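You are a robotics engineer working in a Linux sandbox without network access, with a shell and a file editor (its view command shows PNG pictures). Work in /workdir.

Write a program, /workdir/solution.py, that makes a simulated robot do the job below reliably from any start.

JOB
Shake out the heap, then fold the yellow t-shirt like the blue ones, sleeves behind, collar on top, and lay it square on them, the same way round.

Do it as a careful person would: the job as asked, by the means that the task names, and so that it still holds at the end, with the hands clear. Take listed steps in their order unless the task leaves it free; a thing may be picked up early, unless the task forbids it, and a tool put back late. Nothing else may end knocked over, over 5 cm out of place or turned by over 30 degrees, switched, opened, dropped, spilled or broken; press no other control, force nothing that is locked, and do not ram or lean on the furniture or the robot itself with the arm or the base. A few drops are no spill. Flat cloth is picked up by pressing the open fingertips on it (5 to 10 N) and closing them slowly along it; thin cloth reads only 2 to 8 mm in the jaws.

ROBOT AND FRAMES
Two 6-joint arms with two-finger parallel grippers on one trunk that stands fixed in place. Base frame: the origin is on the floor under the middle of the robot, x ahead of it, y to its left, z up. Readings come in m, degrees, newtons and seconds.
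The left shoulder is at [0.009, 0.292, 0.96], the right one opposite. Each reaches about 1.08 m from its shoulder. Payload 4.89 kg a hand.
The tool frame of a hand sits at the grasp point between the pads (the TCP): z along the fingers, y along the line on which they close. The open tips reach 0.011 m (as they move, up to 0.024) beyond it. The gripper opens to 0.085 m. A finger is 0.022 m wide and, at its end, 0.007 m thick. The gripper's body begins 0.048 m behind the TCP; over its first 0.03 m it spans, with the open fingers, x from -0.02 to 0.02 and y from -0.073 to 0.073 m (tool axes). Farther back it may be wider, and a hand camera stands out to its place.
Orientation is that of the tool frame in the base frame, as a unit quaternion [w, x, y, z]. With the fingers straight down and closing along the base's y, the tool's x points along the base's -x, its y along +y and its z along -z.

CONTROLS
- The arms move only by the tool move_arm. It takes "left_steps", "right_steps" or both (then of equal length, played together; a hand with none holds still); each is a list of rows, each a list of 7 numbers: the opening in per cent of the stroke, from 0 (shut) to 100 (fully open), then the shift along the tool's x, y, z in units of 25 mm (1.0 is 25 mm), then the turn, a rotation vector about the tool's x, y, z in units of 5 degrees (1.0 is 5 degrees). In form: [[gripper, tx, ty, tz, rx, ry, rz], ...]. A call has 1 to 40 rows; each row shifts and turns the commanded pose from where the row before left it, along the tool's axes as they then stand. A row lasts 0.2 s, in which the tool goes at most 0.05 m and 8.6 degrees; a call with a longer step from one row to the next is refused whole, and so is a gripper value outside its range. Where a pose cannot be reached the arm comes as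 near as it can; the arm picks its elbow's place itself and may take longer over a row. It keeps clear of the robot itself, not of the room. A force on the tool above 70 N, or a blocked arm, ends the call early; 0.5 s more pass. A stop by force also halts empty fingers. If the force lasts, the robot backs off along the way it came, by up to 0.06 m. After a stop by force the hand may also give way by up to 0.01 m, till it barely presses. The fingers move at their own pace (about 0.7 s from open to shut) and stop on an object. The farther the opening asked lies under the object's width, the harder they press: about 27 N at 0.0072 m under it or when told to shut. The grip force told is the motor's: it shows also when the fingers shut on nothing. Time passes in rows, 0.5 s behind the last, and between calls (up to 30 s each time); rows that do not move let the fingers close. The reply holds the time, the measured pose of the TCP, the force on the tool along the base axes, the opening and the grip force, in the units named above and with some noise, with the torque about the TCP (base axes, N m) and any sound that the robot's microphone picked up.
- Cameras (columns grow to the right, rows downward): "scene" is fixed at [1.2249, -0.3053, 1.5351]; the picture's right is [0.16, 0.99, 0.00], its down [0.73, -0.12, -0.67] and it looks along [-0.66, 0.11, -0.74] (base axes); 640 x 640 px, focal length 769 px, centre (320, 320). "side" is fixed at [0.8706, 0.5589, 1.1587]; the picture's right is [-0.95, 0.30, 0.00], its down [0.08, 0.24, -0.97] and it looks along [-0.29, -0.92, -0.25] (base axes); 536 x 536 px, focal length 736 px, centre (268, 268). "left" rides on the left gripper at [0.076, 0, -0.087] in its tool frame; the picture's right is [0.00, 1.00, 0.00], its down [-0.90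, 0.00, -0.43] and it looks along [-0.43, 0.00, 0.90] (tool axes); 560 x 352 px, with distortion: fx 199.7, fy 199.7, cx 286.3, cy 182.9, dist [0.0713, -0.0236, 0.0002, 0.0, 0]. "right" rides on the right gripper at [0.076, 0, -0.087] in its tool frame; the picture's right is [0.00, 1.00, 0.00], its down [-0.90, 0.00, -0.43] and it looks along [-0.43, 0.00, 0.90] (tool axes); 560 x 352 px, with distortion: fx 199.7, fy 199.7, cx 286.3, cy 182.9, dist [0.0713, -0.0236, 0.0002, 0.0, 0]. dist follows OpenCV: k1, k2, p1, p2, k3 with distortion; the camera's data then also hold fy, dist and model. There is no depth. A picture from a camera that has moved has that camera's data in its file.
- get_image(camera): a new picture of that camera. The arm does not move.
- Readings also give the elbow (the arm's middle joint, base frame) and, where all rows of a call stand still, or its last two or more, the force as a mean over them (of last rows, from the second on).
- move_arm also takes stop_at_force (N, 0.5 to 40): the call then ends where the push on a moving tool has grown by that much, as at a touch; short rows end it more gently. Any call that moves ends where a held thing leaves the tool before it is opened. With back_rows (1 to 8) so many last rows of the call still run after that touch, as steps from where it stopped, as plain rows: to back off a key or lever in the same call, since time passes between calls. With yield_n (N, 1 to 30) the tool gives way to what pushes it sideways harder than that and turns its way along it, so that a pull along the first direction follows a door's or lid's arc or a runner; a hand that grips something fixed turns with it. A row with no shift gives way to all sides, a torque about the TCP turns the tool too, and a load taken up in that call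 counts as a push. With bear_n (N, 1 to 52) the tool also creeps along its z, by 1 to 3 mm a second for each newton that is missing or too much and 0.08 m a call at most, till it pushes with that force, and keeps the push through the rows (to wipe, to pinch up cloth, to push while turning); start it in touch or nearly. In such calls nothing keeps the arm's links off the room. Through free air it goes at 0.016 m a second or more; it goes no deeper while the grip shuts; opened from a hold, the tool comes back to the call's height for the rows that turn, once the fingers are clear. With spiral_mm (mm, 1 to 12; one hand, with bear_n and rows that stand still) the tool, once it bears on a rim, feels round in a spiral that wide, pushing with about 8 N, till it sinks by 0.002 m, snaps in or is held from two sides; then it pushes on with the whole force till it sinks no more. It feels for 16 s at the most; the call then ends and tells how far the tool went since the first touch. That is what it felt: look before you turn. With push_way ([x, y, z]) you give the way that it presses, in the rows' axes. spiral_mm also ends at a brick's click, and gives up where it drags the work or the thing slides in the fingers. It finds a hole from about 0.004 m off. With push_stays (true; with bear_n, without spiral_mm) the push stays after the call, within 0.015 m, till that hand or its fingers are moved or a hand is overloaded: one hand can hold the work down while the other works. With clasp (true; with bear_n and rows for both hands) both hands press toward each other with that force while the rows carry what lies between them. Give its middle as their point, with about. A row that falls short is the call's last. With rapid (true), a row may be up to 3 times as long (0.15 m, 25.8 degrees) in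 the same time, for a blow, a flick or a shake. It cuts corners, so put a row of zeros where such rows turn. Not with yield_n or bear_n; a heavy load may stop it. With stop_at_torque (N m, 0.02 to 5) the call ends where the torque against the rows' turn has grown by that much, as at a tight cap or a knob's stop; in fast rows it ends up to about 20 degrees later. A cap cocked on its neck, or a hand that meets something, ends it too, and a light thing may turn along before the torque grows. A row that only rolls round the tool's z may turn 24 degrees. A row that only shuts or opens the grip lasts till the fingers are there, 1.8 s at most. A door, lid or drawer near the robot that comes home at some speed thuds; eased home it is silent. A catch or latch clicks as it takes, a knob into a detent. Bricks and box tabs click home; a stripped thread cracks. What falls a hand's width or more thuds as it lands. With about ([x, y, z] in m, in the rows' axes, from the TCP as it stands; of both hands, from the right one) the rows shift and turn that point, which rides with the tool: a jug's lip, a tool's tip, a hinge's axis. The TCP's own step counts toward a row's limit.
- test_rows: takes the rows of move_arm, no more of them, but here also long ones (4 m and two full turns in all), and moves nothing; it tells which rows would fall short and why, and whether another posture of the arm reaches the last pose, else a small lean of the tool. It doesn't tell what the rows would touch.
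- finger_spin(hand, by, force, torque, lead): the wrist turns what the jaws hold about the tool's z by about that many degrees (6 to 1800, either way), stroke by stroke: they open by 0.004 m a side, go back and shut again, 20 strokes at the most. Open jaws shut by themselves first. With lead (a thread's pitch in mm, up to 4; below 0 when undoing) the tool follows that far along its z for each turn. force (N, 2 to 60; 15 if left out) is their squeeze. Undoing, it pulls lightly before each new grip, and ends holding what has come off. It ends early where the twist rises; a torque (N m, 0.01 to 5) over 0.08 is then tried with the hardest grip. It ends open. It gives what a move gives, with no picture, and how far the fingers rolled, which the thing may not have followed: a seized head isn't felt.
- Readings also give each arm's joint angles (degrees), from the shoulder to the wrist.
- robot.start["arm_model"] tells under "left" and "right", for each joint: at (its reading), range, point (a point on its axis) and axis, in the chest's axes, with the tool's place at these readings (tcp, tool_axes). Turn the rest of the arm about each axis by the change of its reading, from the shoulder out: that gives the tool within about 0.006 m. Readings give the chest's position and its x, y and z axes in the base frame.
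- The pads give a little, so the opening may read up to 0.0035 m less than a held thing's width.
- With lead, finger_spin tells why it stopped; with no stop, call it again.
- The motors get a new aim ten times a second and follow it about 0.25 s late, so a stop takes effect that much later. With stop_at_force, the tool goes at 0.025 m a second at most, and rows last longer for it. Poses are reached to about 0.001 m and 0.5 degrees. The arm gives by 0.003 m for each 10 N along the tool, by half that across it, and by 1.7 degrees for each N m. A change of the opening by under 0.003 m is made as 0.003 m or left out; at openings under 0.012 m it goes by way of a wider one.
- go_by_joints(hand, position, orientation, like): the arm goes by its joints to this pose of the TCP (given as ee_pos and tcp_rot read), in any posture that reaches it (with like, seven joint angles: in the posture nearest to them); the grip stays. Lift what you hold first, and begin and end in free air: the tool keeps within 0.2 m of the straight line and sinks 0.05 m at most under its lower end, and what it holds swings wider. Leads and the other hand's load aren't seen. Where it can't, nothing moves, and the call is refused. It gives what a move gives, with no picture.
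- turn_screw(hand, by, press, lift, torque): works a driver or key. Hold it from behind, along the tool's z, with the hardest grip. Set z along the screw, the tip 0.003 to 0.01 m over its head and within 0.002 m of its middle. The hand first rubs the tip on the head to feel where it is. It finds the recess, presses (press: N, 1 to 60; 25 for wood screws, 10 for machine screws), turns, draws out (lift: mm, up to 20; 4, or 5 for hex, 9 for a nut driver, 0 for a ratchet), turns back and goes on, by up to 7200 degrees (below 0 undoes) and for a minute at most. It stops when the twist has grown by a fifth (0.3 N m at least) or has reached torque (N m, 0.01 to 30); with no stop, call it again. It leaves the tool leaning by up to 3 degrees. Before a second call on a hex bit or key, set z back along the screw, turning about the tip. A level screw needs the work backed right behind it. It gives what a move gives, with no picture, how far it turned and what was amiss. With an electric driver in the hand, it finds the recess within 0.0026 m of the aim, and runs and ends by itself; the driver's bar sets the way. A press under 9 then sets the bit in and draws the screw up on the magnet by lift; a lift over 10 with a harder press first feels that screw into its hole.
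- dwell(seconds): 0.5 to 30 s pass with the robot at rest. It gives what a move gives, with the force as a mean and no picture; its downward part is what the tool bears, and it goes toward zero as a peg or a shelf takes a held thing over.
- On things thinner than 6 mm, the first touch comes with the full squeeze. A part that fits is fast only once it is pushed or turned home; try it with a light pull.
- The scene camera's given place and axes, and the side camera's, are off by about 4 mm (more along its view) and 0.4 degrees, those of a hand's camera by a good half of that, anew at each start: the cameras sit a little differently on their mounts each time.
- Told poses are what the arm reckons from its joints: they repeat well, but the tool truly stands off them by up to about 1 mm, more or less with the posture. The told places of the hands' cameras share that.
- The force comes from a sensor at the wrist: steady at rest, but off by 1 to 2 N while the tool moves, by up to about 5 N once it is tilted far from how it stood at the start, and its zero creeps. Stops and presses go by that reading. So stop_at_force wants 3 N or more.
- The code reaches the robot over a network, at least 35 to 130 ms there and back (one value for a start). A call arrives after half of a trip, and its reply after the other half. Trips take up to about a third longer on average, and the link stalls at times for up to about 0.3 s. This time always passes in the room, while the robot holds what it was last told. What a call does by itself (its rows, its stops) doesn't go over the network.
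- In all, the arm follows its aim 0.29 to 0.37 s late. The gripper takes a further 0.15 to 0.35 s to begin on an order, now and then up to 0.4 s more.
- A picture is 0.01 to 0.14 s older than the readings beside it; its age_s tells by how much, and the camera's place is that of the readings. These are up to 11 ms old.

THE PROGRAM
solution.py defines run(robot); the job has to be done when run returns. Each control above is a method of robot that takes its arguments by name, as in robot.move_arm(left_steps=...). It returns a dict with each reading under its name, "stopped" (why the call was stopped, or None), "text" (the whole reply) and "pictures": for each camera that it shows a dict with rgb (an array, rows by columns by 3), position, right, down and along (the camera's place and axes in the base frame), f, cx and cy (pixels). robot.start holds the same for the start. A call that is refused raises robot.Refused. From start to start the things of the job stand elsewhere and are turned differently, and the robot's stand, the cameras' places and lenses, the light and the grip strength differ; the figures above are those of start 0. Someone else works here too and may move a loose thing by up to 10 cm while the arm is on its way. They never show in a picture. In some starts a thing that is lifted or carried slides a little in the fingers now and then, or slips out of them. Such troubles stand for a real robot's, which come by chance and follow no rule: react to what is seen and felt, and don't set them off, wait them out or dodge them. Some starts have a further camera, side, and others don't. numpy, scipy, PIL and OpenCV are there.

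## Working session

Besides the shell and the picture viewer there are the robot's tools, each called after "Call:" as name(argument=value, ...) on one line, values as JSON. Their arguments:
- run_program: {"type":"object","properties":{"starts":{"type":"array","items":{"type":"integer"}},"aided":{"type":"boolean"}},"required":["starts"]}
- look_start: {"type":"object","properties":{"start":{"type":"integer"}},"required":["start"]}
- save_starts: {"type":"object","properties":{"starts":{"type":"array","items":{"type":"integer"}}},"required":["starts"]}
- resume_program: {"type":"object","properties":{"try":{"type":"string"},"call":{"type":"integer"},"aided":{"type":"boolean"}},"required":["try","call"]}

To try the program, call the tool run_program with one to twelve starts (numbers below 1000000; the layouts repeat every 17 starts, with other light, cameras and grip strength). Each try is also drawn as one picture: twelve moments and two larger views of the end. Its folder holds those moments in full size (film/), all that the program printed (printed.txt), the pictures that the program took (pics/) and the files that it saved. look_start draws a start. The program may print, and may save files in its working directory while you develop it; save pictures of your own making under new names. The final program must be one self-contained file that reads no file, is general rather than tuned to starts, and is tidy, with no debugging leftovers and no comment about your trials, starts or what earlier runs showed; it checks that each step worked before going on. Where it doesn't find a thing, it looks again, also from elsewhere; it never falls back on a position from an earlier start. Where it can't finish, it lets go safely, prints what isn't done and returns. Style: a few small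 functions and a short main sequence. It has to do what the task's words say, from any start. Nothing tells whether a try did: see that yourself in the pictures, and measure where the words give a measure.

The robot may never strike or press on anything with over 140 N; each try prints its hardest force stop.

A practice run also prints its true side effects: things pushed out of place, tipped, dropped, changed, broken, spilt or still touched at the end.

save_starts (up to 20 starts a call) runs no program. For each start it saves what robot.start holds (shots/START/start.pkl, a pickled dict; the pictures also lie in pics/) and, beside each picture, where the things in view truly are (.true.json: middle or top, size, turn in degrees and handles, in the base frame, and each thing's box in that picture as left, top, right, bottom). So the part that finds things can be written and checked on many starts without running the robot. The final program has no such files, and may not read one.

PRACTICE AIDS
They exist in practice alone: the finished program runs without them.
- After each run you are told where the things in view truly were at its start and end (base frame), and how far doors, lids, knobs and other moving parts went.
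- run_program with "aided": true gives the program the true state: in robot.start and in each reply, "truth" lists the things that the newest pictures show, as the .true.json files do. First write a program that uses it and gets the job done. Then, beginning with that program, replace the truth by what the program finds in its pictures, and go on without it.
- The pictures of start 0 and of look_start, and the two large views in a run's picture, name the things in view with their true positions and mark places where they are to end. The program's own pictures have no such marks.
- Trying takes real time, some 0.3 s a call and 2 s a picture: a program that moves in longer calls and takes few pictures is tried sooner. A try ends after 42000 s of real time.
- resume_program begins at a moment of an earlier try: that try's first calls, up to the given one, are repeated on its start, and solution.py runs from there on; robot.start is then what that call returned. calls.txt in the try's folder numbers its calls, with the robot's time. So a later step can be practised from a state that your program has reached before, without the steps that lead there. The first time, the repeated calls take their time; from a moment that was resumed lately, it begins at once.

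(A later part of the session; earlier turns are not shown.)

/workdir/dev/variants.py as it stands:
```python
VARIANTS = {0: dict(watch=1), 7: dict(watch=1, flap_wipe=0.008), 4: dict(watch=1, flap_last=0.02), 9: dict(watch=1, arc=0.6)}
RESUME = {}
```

View /workdir/runs/014_start22/film.png

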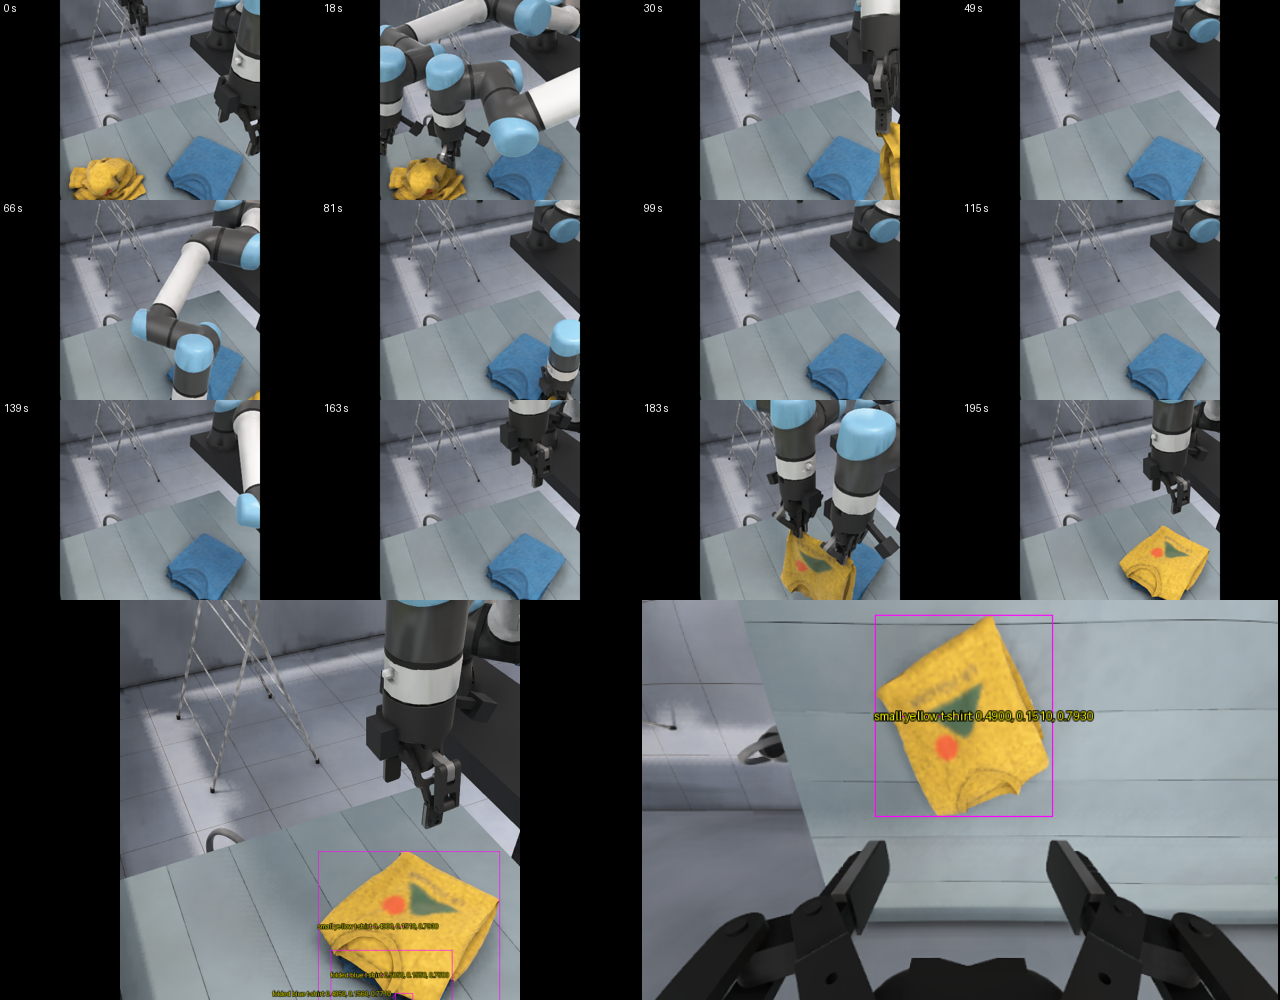

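```bash
cd /workdir/dev; wc -l *.py; cat build.sh; cat core.py
```

```text
   239 core.py
    26 devlog.py
    11 ends.py
    19 evalheap.py
    13 evalhem.py
    18 evalpile.py
    21 exp1.py
    56 exp2.py
    34 exp3.py
   252 job.py
    28 kin.py
   107 lib0.py
    31 mock.py
    73 mock2.py
    12 mockall.py
   145 old_job1.py
   188 old_job2.py
   220 old_job3.py
   244 old_job4.py
    91 old_skills1.py
   106 old_skills3.py
   134 old_skills4.py
   184 old_vision4.py
    17 reach.py
    13 reach2.py
    25 sheet.py
   140 skills.py
    26 tops.py
    43 util.py
     2 variants.py
   201 vision.py
  2719 total
cd /workdir/dev; cat core.py vision.py skills.py job.py devlog.py variants.py > ../solution.py
"""Shake out the yellow t-shirt, fold it like the blue ones and lay it on them."""
import cv2
import numpy as np
from scipy.spatial.transform import Rotation

HANDS = ("left", "right")
SHOULDER = {"left": np.array([0.06, 0.42, 0.96]), "right": np.array([0.06, -0.42, 0.96])}
PARK = {"left": (0.45, 0.80, 1.10), "right": (0.45, -0.35, 1.10)}
UP = np.array([0.0, 0.0, 1.0])
STROKE = 0.085          # widest opening of the jaws
TIP = 0.024             # from the TCP to the ends of the shut fingers
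TABLE = 0.739           # height of the table top
HAND_BALLS = np.array([(0, 0, -0.19, 0.048), (0, 0, -0.145, 0.047), (0, 0, -0.1, 0.042), (0, 0.038, -0.055, 0.024),
                       (0, -0.038, -0.055, 0.024), (0, 0, -0.02, 0.018), (0.081, 0, -0.098, 0.026)])
LEANS = np.array([(a, b) for a in range(-60, 61, 6) for b in range(-60, 61, 6) if np.hypot(a, b) <= 60], float)


class Trouble(Exception):
    """A step did not work out."""


class Missed(Trouble):
    """The fingers did not get the cloth; it is worth another look and another try."""


# ---------------------------------------------------------------- geometry

def unit(v):
    return v / np.maximum(np.linalg.norm(v, axis=-1, keepdims=True), 1e-9)


def heading(v):
    return np.degrees(np.arctan2(v[1], v[0]))


def toward(degrees):
    return np.stack([np.cos(np.radians(degrees)), np.sin(np.radians(degrees))], -1)


def left_of(v):
    return np.array([-v[1], v[0]])


def wrap(degrees, period=360.0):
    return (degrees + period / 2) % period - period / 2


def above(xy, height):
    return np.array([xy[0], xy[1], TABLE + height])


def tool_axes(yaw, lean):
    """Fingers down, turned by yaw, with their tips swung by lean (degrees toward x and y)."""
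    yaw, lean = np.atleast_1d(yaw), np.atleast_2d(lean)
    turn = Rotation.from_rotvec(yaw[:, None] * UP, degrees=True)
    swing = Rotation.from_rotvec(np.c_[lean[:, 1], -lean[:, 0], 0 * lean[:, 0]], degrees=True)
    return (swing * turn).as_matrix() @ np.diag([-1.0, 1.0, -1.0])


def yaw_and_lean(axes):
    z = axes[:, 2]
    lean = unit(z[:2]) * np.degrees(np.arccos(np.clip(-z[2], -1, 1)))
    return heading(-(tool_axes(0.0, lean)[0] @ np.diag([-1.0, 1.0, -1.0])).T @ axes[:, 0]), lean


# ---------------------------------------------------------------- arms

def arm_shape(hand, tip, yaw, lean):
    """Balls (x, y, z, radius) that enclose the arm in each given posture, and how far each is from the arm's limits."""
    axes = tool_axes(yaw, lean)
    side, base, z = (1 if hand == "left" else -1), SHOULDER[hand], axes[:, :, 2]
    tcp = tip - TIP * z
    wrist = tcp - 0.242 * z
    radius = np.linalg.norm((wrist - base)[:, :2], axis=1)
    swing = heading((wrist - base).T) + side * np.degrees(np.arcsin(np.minimum(1, 0.134 / radius)))
    inward = side * np.cross(np.c_[toward(swing), 0 * swing], UP)
    ahead = unit(side * np.cross(inward, z))
    knuckle = wrist - 0.1 * ahead
    fore = knuckle - 0.134 * inward
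    span = np.linalg.norm(fore - base, axis=1, keepdims=True)
    way = (fore - base) / span
    along = np.minimum((span ** 2 + 0.425 ** 2 - 0.392 ** 2) / (2 * span), 0.425)
    elbow = base + along * way + np.sqrt(0.425 ** 2 - along ** 2) * side * np.cross(inward, way)
    links = [(base + 0.07 * inward, base + 0.15 * inward, 2, 0.065), (base + 0.138 * inward, elbow + 0.138 * inward, 7, 0.06),
             (elbow, fore, 6, 0.05), (fore, knuckle, 3, 0.05), (1.4 * knuckle - 0.4 * wrist, wrist, 3, 0.05)]
    balls = [np.c_[a + t * (b - a), 0 * swing + size] for a, b, count, size in links for t in np.linspace(0, 1, count)]
    balls += [np.c_[tcp + axes @ ball[:3], 0 * swing + ball[3]] for ball in HAND_BALLS]
    roll = heading([-(axes[:, :, k] * ahead).sum(1) for k in (0, 1)])
    roll = yaw - swing + wrap(roll - yaw + swing)
    return np.stack(balls, 1), np.minimum.reduce([0.811 - span[:, 0], radius - 0.28, (170 - np.abs(roll)) / 500])


def clearance(balls, blocks):
    """How far the balls stay from the table and from blocks (middle, direction, half sizes, top)."""
    gap = balls[..., 2] - TABLE
    for middle, along, half, top in blocks:
        beside = np.maximum(np.abs((balls[..., :2] - middle) @ np.c_[along, left_of(along)]) - half, 0)
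        gap = np.minimum(gap, np.hypot(np.linalg.norm(beside, axis=-1), np.maximum(balls[..., 2] - top, 0)))
    return (gap - balls[..., 3]).min(-1) - 0.004


def best_postures(options, blocks):
    """The cheapest pair of postures that the arms reach clear of each other, and by how much even that one misses.

    options[hand] holds arrays of equal length under at, yaw, lean and cost."""
    balls, miss = {}, {}
    for hand, option in options.items():
        balls[hand], slack = arm_shape(hand, option["at"], option["yaw"], option["lean"])
        miss[hand] = np.maximum(0, -np.minimum(slack, clearance(balls[hand], blocks)))
    misses = miss["left"][:, None] + miss["right"]
    costs = options["left"]["cost"][:, None] + options["right"]["cost"] + 1e8 * misses
    best = (np.inf,)
    for chunk in np.split(np.argsort(costs, axis=None)[:4000], [1, 30, 200, 600, 1200, 2000, 3000]):
        if len(chunk) == 0 or costs.flat[chunk[0]] >= best[0]:
            break
        i, j = np.unravel_index(chunk, costs.shape)
        a, b = balls["left"][i][:, :, None], balls["right"][j][:, None]
        overlap = np.maximum(0, 0.02 - (np.linalg.norm(a[..., :3] - b[..., :3], axis=-1) - a[..., 3] - b[..., 3]).min((1, 2)))
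        best = min(best, *zip(costs[i, j] + 1e8 * overlap, misses[i, j] + overlap, i, j))
    return {h: {key: options[h][key][k] for key in ("at", "yaw", "lean")} for h, k in zip(HANDS, best[2:])}, best[1]


def lean_options(pose, others=LEANS[:0]):
    leans = np.vstack([pose["lean"], others])
    count = len(leans)
    return dict(at=np.tile(pose["at"], (count, 1)), yaw=np.full(count, pose["yaw"]), lean=leans, cost=((leans - pose["lean"]) ** 2).sum(1))


def with_reachable_leans(poses, free, blocks):
    """The poses, with the hands named in free leaned as little off their wish as reach and clearance allow."""
    for others in (LEANS[:0], LEANS):
        found, miss = best_postures({h: lean_options(poses[h], others if h in free else LEANS[:0]) for h in HANDS}, blocks)
        if not miss:
            break
    if miss: log("   infeasible", round(miss, 4), {h: np.round(poses[h]["at"], 3) for h in HANDS})  # DEV
    if miss > 0.012:
        raise Trouble("the arms have no room for this move")
    return {hand: dict(poses[hand], lean=found[hand]["lean"]) for hand in HANDS}


def blend(a, b, t):
    return {h: {key: a[h][key] + t * (b[h][key] - a[h][key]) for key in a[h]} for h in HANDS}


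def tcp_pose(pose):
    axes = tool_axes(pose["yaw"], pose["lean"])[0]
    return pose["at"] - TIP * axes[:, 2], axes


def row_between(a, b):
    (p, r), (q, s) = tcp_pose(a), tcp_pose(b)
    turn = Rotation.from_matrix(r.T @ s).as_rotvec(degrees=True)
    return [float(v) for v in (np.clip(100 * b["grip"] / STROKE, 0, 100), *(r.T @ (q - p) / 0.025), *(turn / 5))]


def rows_needed(a, b, step, turn):
    rows = np.array([row_between(a[h], b[h]) for h in HANDS])
    most = max(np.linalg.norm(rows[:, 1:4], axis=1).max() * 0.025 / step, np.linalg.norm(rows[:, 4:], axis=1).max() * 5 / turn)
    return max(1, int(np.ceil(most)))


class Arms:
    """Both arms. A pose holds at (the fingertips' place), yaw, lean and grip (the opening)."""

    def __init__(self, robot):
        self.robot, self.reply, self.blocks, self.doubted = robot, robot.start, [], np.zeros(2)
        self.pose = {h: dict(self.measured(h), grip=min(STROKE, robot.start[h + "_width"])) for h in HANDS}

    def measured(self, hand):
        axes = Rotation.from_quat(np.roll(self.reply[hand + "_tcp_rot"], -1)).as_matrix()
        yaw, lean = yaw_and_lean(axes)
        return dict(at=self.reply[hand + "_ee_pos"] + TIP * axes[:, 2], yaw=yaw, lean=lean)

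    def at(self, hand):
        return self.pose[hand]["at"].copy()

    def force(self, hand):
        return np.array(self.reply[hand + "_ft_force"])

    def holds(self, hand):
        return self.pose[hand]["grip"] == 0 and self.reply[hand + "_width"] > 0.0008

    def choose(self, options):
        """The best of the options for the hands named there; the other hand counts as parked."""
        parked = {h: lean_options(dict(at=PARK[h], yaw=0.0, lean=np.zeros(2))) for h in HANDS}
        for hand, option in options.items():
            outward = heading((option["at"] - SHOULDER[hand]).T) + (10 if hand == "left" else -10)
            option["yaw"] = outward + wrap(option["yaw"] - outward)
        return best_postures({**parked, **options}, self.blocks)

    def plan(self, stops, scale):
        """The poses of both hands after each row."""
        path = [self.pose]
        for stop in stops:
            start, free = path[-1], [h for h in HANDS if h in stop and not stop.get("rigid")]
            goal = {h: dict(start[h], **{k: np.array(v, float) for k, v in stop.get(h, {}).items()}) for h in HANDS}
            goal = with_reachable_leans(goal, free, self.blocks)
            if not stop.get("ramp"):
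                start = {h: dict(start[h], grip=goal[h]["grip"]) for h in HANDS}
            count = max(stop.get("rows", 1), rows_needed(start, goal, scale * stop.get("step", 0.046), scale * 7.8))
            for k in range(1, count + 1):
                last, pose = path[-1], with_reachable_leans(blend(start, goal, k / count), free, self.blocks)
                parts = rows_needed(last, pose, scale * 0.049, scale * 8.4)
                path += [blend(last, pose, i / parts) for i in range(1, parts + 1)]
        return path

    def move(self, *stops, **options):
        """Go through the stops: each gives what changes for each hand, and perhaps rows, step, ramp or rigid."""
        path = self.plan(stops, 3 if options.get("rapid") else 1)
        hands = [h for h in HANDS if any(h in stop for stop in stops)]
        holding = [h for h in hands if self.holds(h) and path[-1][h]["grip"] == 0]
        most = 6 if "stop_at_force" in options else 12 if any(map(self.holds, HANDS)) else 40
        size = int(np.ceil((len(path) - 1) / np.ceil((len(path) - 1) / most)))
        for first in range(0, len(path) - 1, size):
            part = path[first:first + size + 1]
            rows = {h + "_steps": [row_between(a[h], b[h]) for a, b in zip(part, part[1:])] for h in hands}
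            self.reply = self.robot.move_arm(**rows, **options)
            self.pose, astray = dict(part[-1]), False
            for hand in hands:
                wanted, seen = self.pose[hand], self.measured(hand)
                miss = np.linalg.norm(seen["at"] - wanted["at"])
                if miss > 0.002 or "bear_n" in options:
                    self.pose[hand] = dict(wanted, at=seen["at"] - 0.0003 * self.force(hand) * ("bear_n" in options))
                if abs(wrap(seen["yaw"] - wanted["yaw"])) + np.linalg.norm(seen["lean"] - wanted["lean"]) > 2:
                    self.pose[hand] = dict(self.pose[hand], yaw=wanted["yaw"] + wrap(seen["yaw"] - wanted["yaw"]), lean=seen["lean"])
                astray |= miss > 0.025
            log_move(self, len(part) - 1, hands)  # DEV
            if not all(map(self.holds, holding)):
                raise Trouble("the cloth slipped out of the fingers")
            if "stop_at_force" in options and self.reply["stopped"]:
                return
            if astray or self.reply["stopped"]:
                raise Trouble(self.reply["stopped"] or "an arm fell short of its goal")

    def picture(self, camera):
        reply = self.robot.get_image(camera=camera)
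        log_picture(reply, camera)  # DEV
        return dict(reply["pictures"][camera], opening=self.reply.get(camera + "_width", STROKE))
```

```bash
cd /workdir/dev; cat vision.py
```

```text
# ---------------------------------------------------------------- seeing

PILE_HEIGHT = 0.042
CELL = 0.002
CORNER = np.array([0.1, -0.7])
GRID = CORNER + CELL * np.moveaxis(np.mgrid[:500, :1050], 0, -1).astype(np.float32)


def cell_of(xy):
    index = np.rint((np.asarray(xy) - CORNER) / CELL).astype(int)
    return np.clip(index[..., 0], 0, GRID.shape[0] - 1), np.clip(index[..., 1], 0, GRID.shape[1] - 1)


def disc(radius):
    size = 2 * int(round(radius / CELL)) + 1
    return cv2.getStructuringElement(cv2.MORPH_ELLIPSE, (size, size))


def morph(mask, operation, radius):
    return cv2.morphologyEx(mask.astype(np.uint8), operation, disc(radius)) > 0


def from_above(picture, height):
    """The picture laid on the grid at that height over the table, and where the view is not hidden by the own fingers."""
    offset = np.dstack([GRID, np.full(GRID.shape[:2], TABLE + height)]) - picture["position"]
    x, y, z = (offset @ picture[axis] for axis in ("right", "down", "along"))
    x, y = x / np.maximum(z, 0.01), y / np.maximum(z, 0.01)
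    r2 = np.minimum(x * x + y * y, 3.0)
    k1, k2, p1, p2, k3 = picture.get("dist", np.zeros(5))
    gain = 1 + r2 * (k1 + r2 * (k2 + r2 * k3))
    u = picture["f"] * (x * gain + 2 * p1 * x * y + p2 * (r2 + 2 * x * x)) + picture["cx"]
    v = picture.get("fy", picture["f"]) * (y * gain + p1 * (r2 + 2 * y * y) + 2 * p2 * x * y) + picture["cy"]
    rows, columns = picture["rgb"].shape[:2]
    seen = (z > 0.01) & (u > 1) & (u < columns - 2) & (v > 1) & (v < rows - 2)
    if "dist" in picture:
        finger = picture.get("opening", STROKE) / 0.27
        seen &= (y < 0.11) | ((np.abs(x) < finger - 0.02) & (y < 0.65)) | ((np.abs(x) > finger + 0.24) & (y < 0.28))
    rgb = cv2.remap(picture["rgb"], u.astype(np.float32), v.astype(np.float32), cv2.INTER_LINEAR)
    return rgb.astype(np.float32), seen


def colours(rgb):
    """Masks of the yellow, red, green and blue cells."""
    r, g, b = np.moveaxis(rgb, -1, 0)
    top = rgb.max(-1) + 12
    return dict(yellow=((np.minimum(r, g) - b) / top > 0.2) & (r > 0.97 * g) & (g > 0.55 * r),
                red=((r - g) / top > 0.36) & ((r - b) / top > 0.4),
                green=((g - r) / top > 0.15) & ((g - b) / top > 0.2),
                blue=((b - r) / top > 0.38) & (g > r))


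def pieces(mask, least):
    """The connected parts of at least that area, filled, the largest first."""
    contours, _ = cv2.findContours(mask.astype(np.uint8), cv2.RETR_EXTERNAL, cv2.CHAIN_APPROX_NONE)
    contours = sorted((c for c in contours if cv2.contourArea(c) * CELL ** 2 > least), key=cv2.contourArea, reverse=True)
    return [cv2.drawContours(np.zeros(mask.shape, np.uint8), [c], 0, 1, -1) > 0 for c in contours]


def shirt_in(picture, height):
    """The cells that the shirt covers in this picture, those of its print, and the cells that the picture shows."""
    rgb, seen = from_above(picture, height)
    colour = {name: mask & seen for name, mask in colours(rgb).items()}
    cloth = morph(colour["yellow"] | colour["red"] | colour["green"], cv2.MORPH_CLOSE, 0.004)
    shirt = np.zeros_like(seen)
    for piece in pieces(cloth, 0.0005):
        if colour["yellow"][piece].mean() > 0.6 and colour["green"][piece].mean() < V.get("green", 0.16):
            shirt |= piece
    return shirt, shirt & colour["red"], seen


def footprint(pictures, height=0.003):
    """The shirt: the cells it covers in every picture that shows them (high parts, which shift from view to view, drop
    out), whether its print shows and whether it is all in view. None if there is no shirt."""
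    shirts, prints, seens = zip(*(shirt_in(picture, height) for picture in pictures))
    found = pieces(np.any(shirts, 0) & np.all([shirt | ~seen for shirt, seen in zip(shirts, seens)], 0), 0.008)
    if not found:
        return None
    return dict(mask=found[0], middle=GRID[found[0]].mean(0), printed=(np.any(prints, 0) & found[0]).sum() * CELL ** 2 > 0.0003,
                whole=np.any(seens, 0)[morph(found[0], cv2.MORPH_DILATE, 0.004)].all(), height=height)


def has_moved(shirt, picture, place):
    """Whether cloth that lay near place is gone from this picture, or a flat shirt has spread beyond its outline."""
    mask, _, seen = shirt_in(picture, shirt["height"])
    changed = morph(shirt["mask"], cv2.MORPH_ERODE, 0.014) & ~mask
    if not shirt.get("heaped"):
        changed |= mask & ~morph(shirt["mask"], cv2.MORPH_DILATE, 0.024)
    near = np.linalg.norm(GRID - place, axis=-1) < (0.1 if shirt.get("heaped") else 0.06)
    log("   changed", (changed & near & seen).sum() * CELL ** 2, "seen", (near & seen).sum() / near.sum())  # DEV
    return (changed & near & morph(seen, cv2.MORPH_ERODE, 0.004)).sum() * CELL ** 2 > V.get("moved", 0.0008)


def outline(mask):
    """Points one cell apart round the mask, counter-clockwise."""
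    contour = max(cv2.findContours(mask.astype(np.uint8), cv2.RETR_EXTERNAL, cv2.CHAIN_APPROX_NONE)[0], key=len)
    points = CORNER + CELL * contour[:, 0, ::-1]
    if np.sum(points[:, 0] * np.roll(points[:, 1], -1) - points[:, 1] * np.roll(points[:, 0], -1)) < 0:
        points = points[::-1]
    points = sum(np.roll(points, k, 0) for k in (-1, 0, 1)) / 3
    run = np.r_[0, np.cumsum(np.linalg.norm(np.diff(points, axis=0), axis=1))]
    marks = np.arange(0, run[-1], CELL)
    return np.c_[np.interp(marks, run, points[:, 0]), np.interp(marks, run, points[:, 1])]


def corners_of(mask):
    """The outline's outer corners: place, direction into the cloth, and likeness (0 to 1) to a sewn right angle."""
    points = outline(mask)
    def edge(near, far):
        return unit(np.roll(points, -far, 0) - np.roll(points, -near, 0))
    def turning(near, far):
        return wrap(heading(edge(near, far).T) - heading(edge(-far, -near).T))
    wide, close = turning(3, 15), turning(1, 6)
    sharp = turning(0, 8)
    found = []
    for k in np.flatnonzero((sharp > 40) & np.all([sharp >= np.roll(sharp, s) for s in range(-8, 9)], 0)):
        likeness = np.exp(-((wide[k] - 90) / 30) ** 2 - ((close[k] - 75) / 45) ** 2)
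        found.append(dict(at=points[k], inward=unit(edge(3, 15)[k] - edge(-15, -3)[k]), likeness=likeness))
    return found


def cover(mask, origin, along, u, v):
    """The share of a rectangle (ranges u along the direction and v to its left) that the mask covers."""
    a, b = np.meshgrid(np.arange(*u, 0.004), np.arange(*v, 0.004))
    return mask[cell_of(origin + a[..., None] * along + b[..., None] * left_of(along))].mean()


def extent(mask, origin, way, band=0.011):
    """How far the mask reaches from origin along way, within band of that line."""
    cells = GRID[mask] - origin
    return np.max(cells[np.abs(cells @ left_of(way)) < band] @ way, initial=0) + CELL / 2


def middle_line(mask, origin, along, marks):
    """The line midway between the side edges at these distances from origin: its start, its direction, and the widths."""
    left, right = (np.array([extent(mask, origin + u * along, side * left_of(along)) for u in marks]) for side in (1, -1))
    slope, offset = np.polyfit(marks, (left - right) / 2, 1)
    return origin + offset * left_of(along), unit(along + slope * left_of(along)), left + right


def far_edge(mask):
    """The longest straight edge that faces away from the robot: its middle, and the direction from it into the cloth."""
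    points, ways = outline(mask), toward(np.arange(125, 236))
    depth = points @ ways.T - (points @ ways.T).min(0)
    best = np.argmax(np.maximum(0, 0.02 - depth).sum(0))
    return points[depth[:, best] < 0.015].mean(0), ways[best]


def find_hem(mask):
    """The hem's middle and corners, the direction toward the collar and half the width, if the hem lies out straight."""
    middle, along = far_edge(mask)
    middle, _, widths = middle_line(mask, middle, along, (0.04, 0.06, 0.08))
    if np.abs(widths - 0.315).max() > 0.04 or cover(mask, middle, along, (0.015, 0.08), (-0.12, 0.12)) < 0.95:
        return None
    points = outline(mask)
    points = points[(points - middle) @ along < 0.06]
    corners = [points[np.argmax(points @ (side * left_of(along) - along))] for side in (-1, 1)]
    return dict(middle=middle, corners=corners, along=along, half=widths.mean() / 2)


def side_edge(mask, out, marks):
    """Where the side edge that faces out, fitted at these distances from the hem, meets the hem; and its direction."""
    middle, along = far_edge(mask)
    out = np.sign(out @ left_of(along)) * left_of(along)
    slope, offset = np.polyfit(marks, [extent(mask, middle + u * along, out) for u in marks], 1)
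    return middle + offset * out, unit(along + slope * out)


def rectangle_of(mask):
    """Middle, direction of the long side, length and width of the smallest rectangle round the mask."""
    middle, size, angle = cv2.minAreaRect(outline(mask).astype(np.float32))
    return np.array(middle), toward(angle if size[0] > size[1] else angle + 90), max(size) + CELL, min(size) + CELL


def box_of(mask, along):
    """Middle, length and width of the box round the mask that lies along this direction."""
    axes = np.c_[along, left_of(along)]
    low, high = np.percentile(GRID[mask] @ axes, [0.3, 99.7], axis=0)
    return dict(middle=axes @ (low + high) / 2, along=along, length=high[0] - low[0] + CELL, width=high[1] - low[1] + CELL)


def band_of(mask, way):
    """The box of a shirt with folded sides, which lies roughly along way; its side edges give the direction."""
    marks = np.linspace(-0.32, 0.32, 9) * box_of(mask, way)["length"]
    _, along, widths = middle_line(mask, GRID[mask].mean(0), way, marks)
    return dict(box_of(mask, along), widths=widths)


def pile_in(pictures):
    """The pile's middle, direction toward its collar, length and width; None unless the pictures show all of it."""
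    views = [from_above(picture, PILE_HEIGHT) for picture in pictures]
    blues = [colours(rgb)["blue"] & seen for rgb, seen in views]
    blue = np.any(blues, 0) & np.all([mask | ~seen for mask, (_, seen) in zip(blues, views)], 0)
    seen = np.any([seen for _, seen in views], 0)
    for piece in pieces(morph(blue, cv2.MORPH_OPEN, 0.004), 0.025):
        middle, along, length, width = rectangle_of(piece)
        if length < 0.3 and piece.sum() * CELL ** 2 > 0.8 * length * width and seen[morph(piece, cv2.MORPH_DILATE, 0.004)].all():
            lines = np.hypot(*np.gradient(cv2.GaussianBlur(views[0][0].mean(-1), (0, 0), 1.2)))
            ends = [cover(lines, middle, s * along, (length / 2 - 0.07, length / 2 - 0.03), (-0.05, 0.05)) for s in (1, -1)]
            return dict(middle=middle, along=along if ends[0] > ends[1] else -along, length=length, width=width, outline=outline(piece)[::5])
    return None
```

```bash
cd /workdir/dev; cat skills.py; cat devlog.py; cat variants.py
```

```text
# ---------------------------------------------------------------- what the hands do

UPRIGHT = dict(lean=(0, 0))


def view_options(hand, eye, target):
    """Postures that put the hand's camera at or near eye, with target in the free part of its picture."""
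    options = []
    for short in (0.0, 0.04, 0.08, 0.14):
        place = eye + short * unit((SHOULDER[hand] - eye) * [1, 1, 0])
        aim = unit(target - place)
        for yaw in range(-180, 180, 30):
            lean = unit(aim[:2]) * np.degrees(np.arccos(-aim[2])) - 7 * toward(yaw)
            tip = place - tool_axes(yaw, lean)[0] @ [0.076, 0, -0.087 - TIP]
            options.append((tip, yaw, lean, abs(yaw) + 5000 * short))
    return dict(zip(("at", "yaw", "lean", "cost"), map(np.array, zip(*options))))


def look(arms, target, **eyes):
    """Pictures of a place on the table from the given eyes, one for each hand named; the other hand parks."""
    poses, _ = arms.choose({hand: view_options(hand, eye, above(target, 0)) for hand, eye in eyes.items()})
    arms.move({hand: dict(pose, grip=STROKE) for hand, pose in poses.items()})
    return [arms.picture(hand) for hand in eyes]


def edge_spot(edge, inward, bite=0.026, height=0.002, play=0, tilt=0):
    """One finger is to stand still on the cloth, bite inside its edge; the other, lower by the tilt, sweeps the edge up to it."""
    return dict(at=edge + (bite - 0.002) * inward, way=inward, slide=bite / 2, play=play, tilt=tilt, height=height, opening=bite + 0.004)


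def pinch_options(spot):
    """Postures from which the jaws shut on the spot as they slide along its way, give or take its play."""
    options = []
    for turn in np.arange(-spot["play"], spot["play"] + 1, 10):
        way = toward(heading(spot["way"]) + turn)
        start = above(spot["at"] - spot["slide"] * way, spot["height"])
        for yaw in heading(way) + np.array([-90, 90]):
            for lean in range(-45, 46, 5):
                swing = lean * toward(yaw)
                edge = np.append(np.sign(lean) * 0.009 * np.cos(np.radians(lean)) * toward(yaw), 0.0095 * abs(np.sin(np.radians(lean))))
                cost = (swing ** 2).sum() + 0.2 * turn ** 2 + (5 * abs(wrap(yaw - spot["yaw"])) if "yaw" in spot else 0.2 * abs(wrap(yaw)))
                options.append((start + edge, wrap(yaw), swing + spot["tilt"] * way, cost))
    return dict(zip(("at", "yaw", "lean", "cost"), map(np.array, zip(*options))))


def hover(arms, spots, height):
    """Bring the open fingers over the spots; gives the poses in which they will touch."""
    poses, miss = arms.choose({hand: pinch_options(spot) for hand, spot in spots.items()})
    if miss > 0.006:
        raise Trouble("the cloth lies out of reach")
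    over = {hand: dict(poses[hand], at=poses[hand]["at"] + height * UP, grip=spot["opening"]) for hand, spot in spots.items()}
    idle = {hand: poses[hand] for hand in HANDS if hand not in spots and np.linalg.norm(arms.at(hand) - PARK[hand]) > 0.01}
    arms.move({**over, **idle})
    return {hand: poses[hand] for hand in spots}


def pinch(arms, shirt, spots):
    """See that the shirt still lies as it lay, press the open fingertips on the spots and shut them slowly along it."""
    poses = hover(arms, spots, 0.14 if shirt.get("heaped") else 0.08)
    seen_again = np.linalg.norm(shirt["middle"] - arms.doubted) < 0.005
    if not seen_again and any([has_moved(shirt, arms.picture(hand), spot["at"]) for hand, spot in spots.items()]):
        arms.doubted = shirt["middle"]
        raise Missed("the shirt has been moved")
    arms.move({h: dict(p, at=p["at"] + 0.018 * UP) for h, p in poses.items()},
              dict({h: dict(at=p["at"] + 0.001 * UP) for h, p in poses.items()}, rows=2, rigid=True))
    lines = {h: toward(pose["yaw"] + 90) for h, pose in poses.items()}
    slides = {h: np.append(np.copysign(spots[h]["slide"], line @ spots[h]["way"]) * line, 0) for h, line in lines.items()}
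    arms.move(dict({h: {} for h in poses}, rows=2, rigid=True),
              dict({h: dict(at=arms.at(h) + slides[h], grip=0.0) for h in poses}, rows=4, ramp=True, rigid=True), bear_n=V.get("press", 6))
    if not all(arms.holds(hand) for hand in poses):
        release(arms, list(poses), opening=0.04)
        raise Missed("the fingers shut on nothing")


def release(arms, hands, way=(0, 0), wipe=0.025, opening=0.018):
    """Open the fingers, stroke on along way so that the rear one lays the edge flat, and rise."""
    way = np.append(way, 0)
    arms.move(dict({h: dict(at=arms.at(h) + opening / 2 * way, grip=opening) for h in hands}, rows=3),
              dict({h: dict(at=arms.at(h) + (opening / 2 + wipe) * way) for h in hands}, rows=2),
              dict({h: dict(at=arms.at(h) + (opening / 2 + wipe) * way + 0.06 * UP) for h in hands}, rows=2))


def turn_over(arms, shirt, edge, target, way, height):
    """Take the cloth by this point of its edge with the left hand and turn it over along way, onto the target."""
    pinch(arms, shirt, dict(left=edge_spot(edge, way, tilt=V.get("flap_tilt", 0))))
    start, lean = arms.at("left"), arms.pose["left"]["lean"]
    travel = above(target - 0.03 * way, height) - start
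    arc = [(t, travel * (1 - np.cos(np.pi * t)) / 2 + V.get("arc", 0.4) * np.linalg.norm(travel) * np.sin(np.pi * t) * UP) for t in np.arange(1, 7) / 6]
    if V.get("watch"): arms.picture("left")  # DEV
    arms.move(*(dict(left=dict(at=start + shift, lean=(1 - t) * lean), step=0.035) for t, shift in arc))
    if V.get("watch"): arms.picture("left")  # DEV
    release(arms, ["left"], way, wipe=V.get("flap_wipe", 0.025))


def shifted(arms, shift, rise, **rest):
    """A stop for both hands, upright, this far from where they are."""
    return dict({h: dict(at=arms.at(h) + np.append(shift, rise), **UPRIGHT) for h in HANDS}, **rest)


def abreast(x, y, height, span, **rest):
    return {hand: dict(rest, at=above((x, y + side * span / 2), height)) for hand, side in zip(HANDS, (1, -1))}


def span_of(arms):
    return np.linalg.norm(arms.at("left") - arms.at("right"))


def stretch(arms, most):
    """Draw the hands apart till the cloth between them is just taut, or to this span."""
    x, y, z = (arms.at("left") + arms.at("right")) / 2
    while span_of(arms) < most - 0.01:
        arms.move(dict(abreast(x, y, z - TABLE, most), step=0.01), stop_at_force=3)
        if arms.reply["stopped"] and arms.force("right")[1] - arms.force("left")[1] > 4:
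            return span_of(arms) - 0.015
    return most


def between(arms):
    return (arms.at("left") + arms.at("right"))[:2] / 2


def farthest(arms, y, yaws, lean):
    """How far ahead both hands get, abreast as they are and just over the table, leaning by that much at most."""
    for x in np.arange(0.8, 0.5, -0.01):
        goal = abreast(x, y, 0.01, span_of(arms), lean=np.zeros(2))
        if not best_postures({h: lean_options(dict(goal[h], yaw=yaws[h]), LEANS[np.hypot(*LEANS.T) < lean]) for h in HANDS}, arms.blocks)[1]:
            break
    return x


def retried(step, *arguments):
    """Do a step that begins with a look; after a miss, do it again."""
    for tries_left in (2, 1, 0):
        try:
            return step(*arguments)
        except Missed as missed:
            log("missed", missed)  # DEV
            if not tries_left:
                raise

# ---------------------------------------------------------------- DEV
import time as _time, json as _json
V = {}
_T0 = _time.time()
_LOG = []
def log(*a):
    _LOG.append(" ".join(str(x) for x in a))
    if V.get("echo"): print(_LOG[-1])
    else: open("log.txt", "w").write("\n".join(_LOG) + "\n")
def log_move(arms, n, hands):
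    r = arms.reply
    extra = [l for l in r["text"].split("\n") if ("short" in l or "sound" in l or "heard" in l or "left the" in l)]
    log(f"[{_time.time()-_T0:5.0f}s {r['clock']:6.1f}] {n:2d}r", *(f"{h[0]}:{np.round(arms.measured(h)['at'],3).tolist()} y{arms.pose[h]['yaw']:.0f} l{np.round(arms.pose[h]['lean']).astype(int).tolist()} w{1000*r[h+'_width']:.1f} F{r[h+'_ft_force']}" for h in hands), r["stopped"] or "", *extra)
def log_picture(r, cam):
    for t in r.get("truth", []):
        if "yellow" in t["name"]: log("   truth", cam, {k: v for k, v in t.items() if k not in ("name", "box", "corners")}); break
    else: log("   pic", cam)
def setup(robot):
    np.set_printoptions(precision=3, suppress=True)
    key = tuple(np.round(robot.start["left_ee_pos"][:2], 2))
    s = min(SIGN, key=lambda k: np.linalg.norm(np.array(SIGN[k]) - robot.start["left_ee_pos"][:2]))
    c = robot.start['clock']
    V.update(VARIANTS.get(s, {}) if c < 1 else RESUME[min(RESUME, key=lambda k: abs(k - c))])
    log("layout", s, V)
SIGN = {0:(0.5544,0.0778),1:(0.5102,0.2322),2:(0.6504,0.2972),3:(0.5465,0.1252),4:(0.5397,0.1503),5:(0.5306,0.1812),6:(0.6447,0.352),7:(0.5521,0.0964),8:(0.5938,0.4006),9:(0.5279,0.1879),10:(0.6365,0.1334),11:(0.5311,0.1792),12:(0.5865,0.2935),13:(0.5302,0.1823),14:(0.5795,0.2581),15:(0.6367,0.1787),16:(0.4794,0.3541)}
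VARIANTS = {0: dict(watch=1), 7: dict(watch=1, flap_wipe=0.008), 4: dict(watch=1, flap_last=0.02), 9: dict(watch=1, arc=0.6)}
RESUME = {}
```

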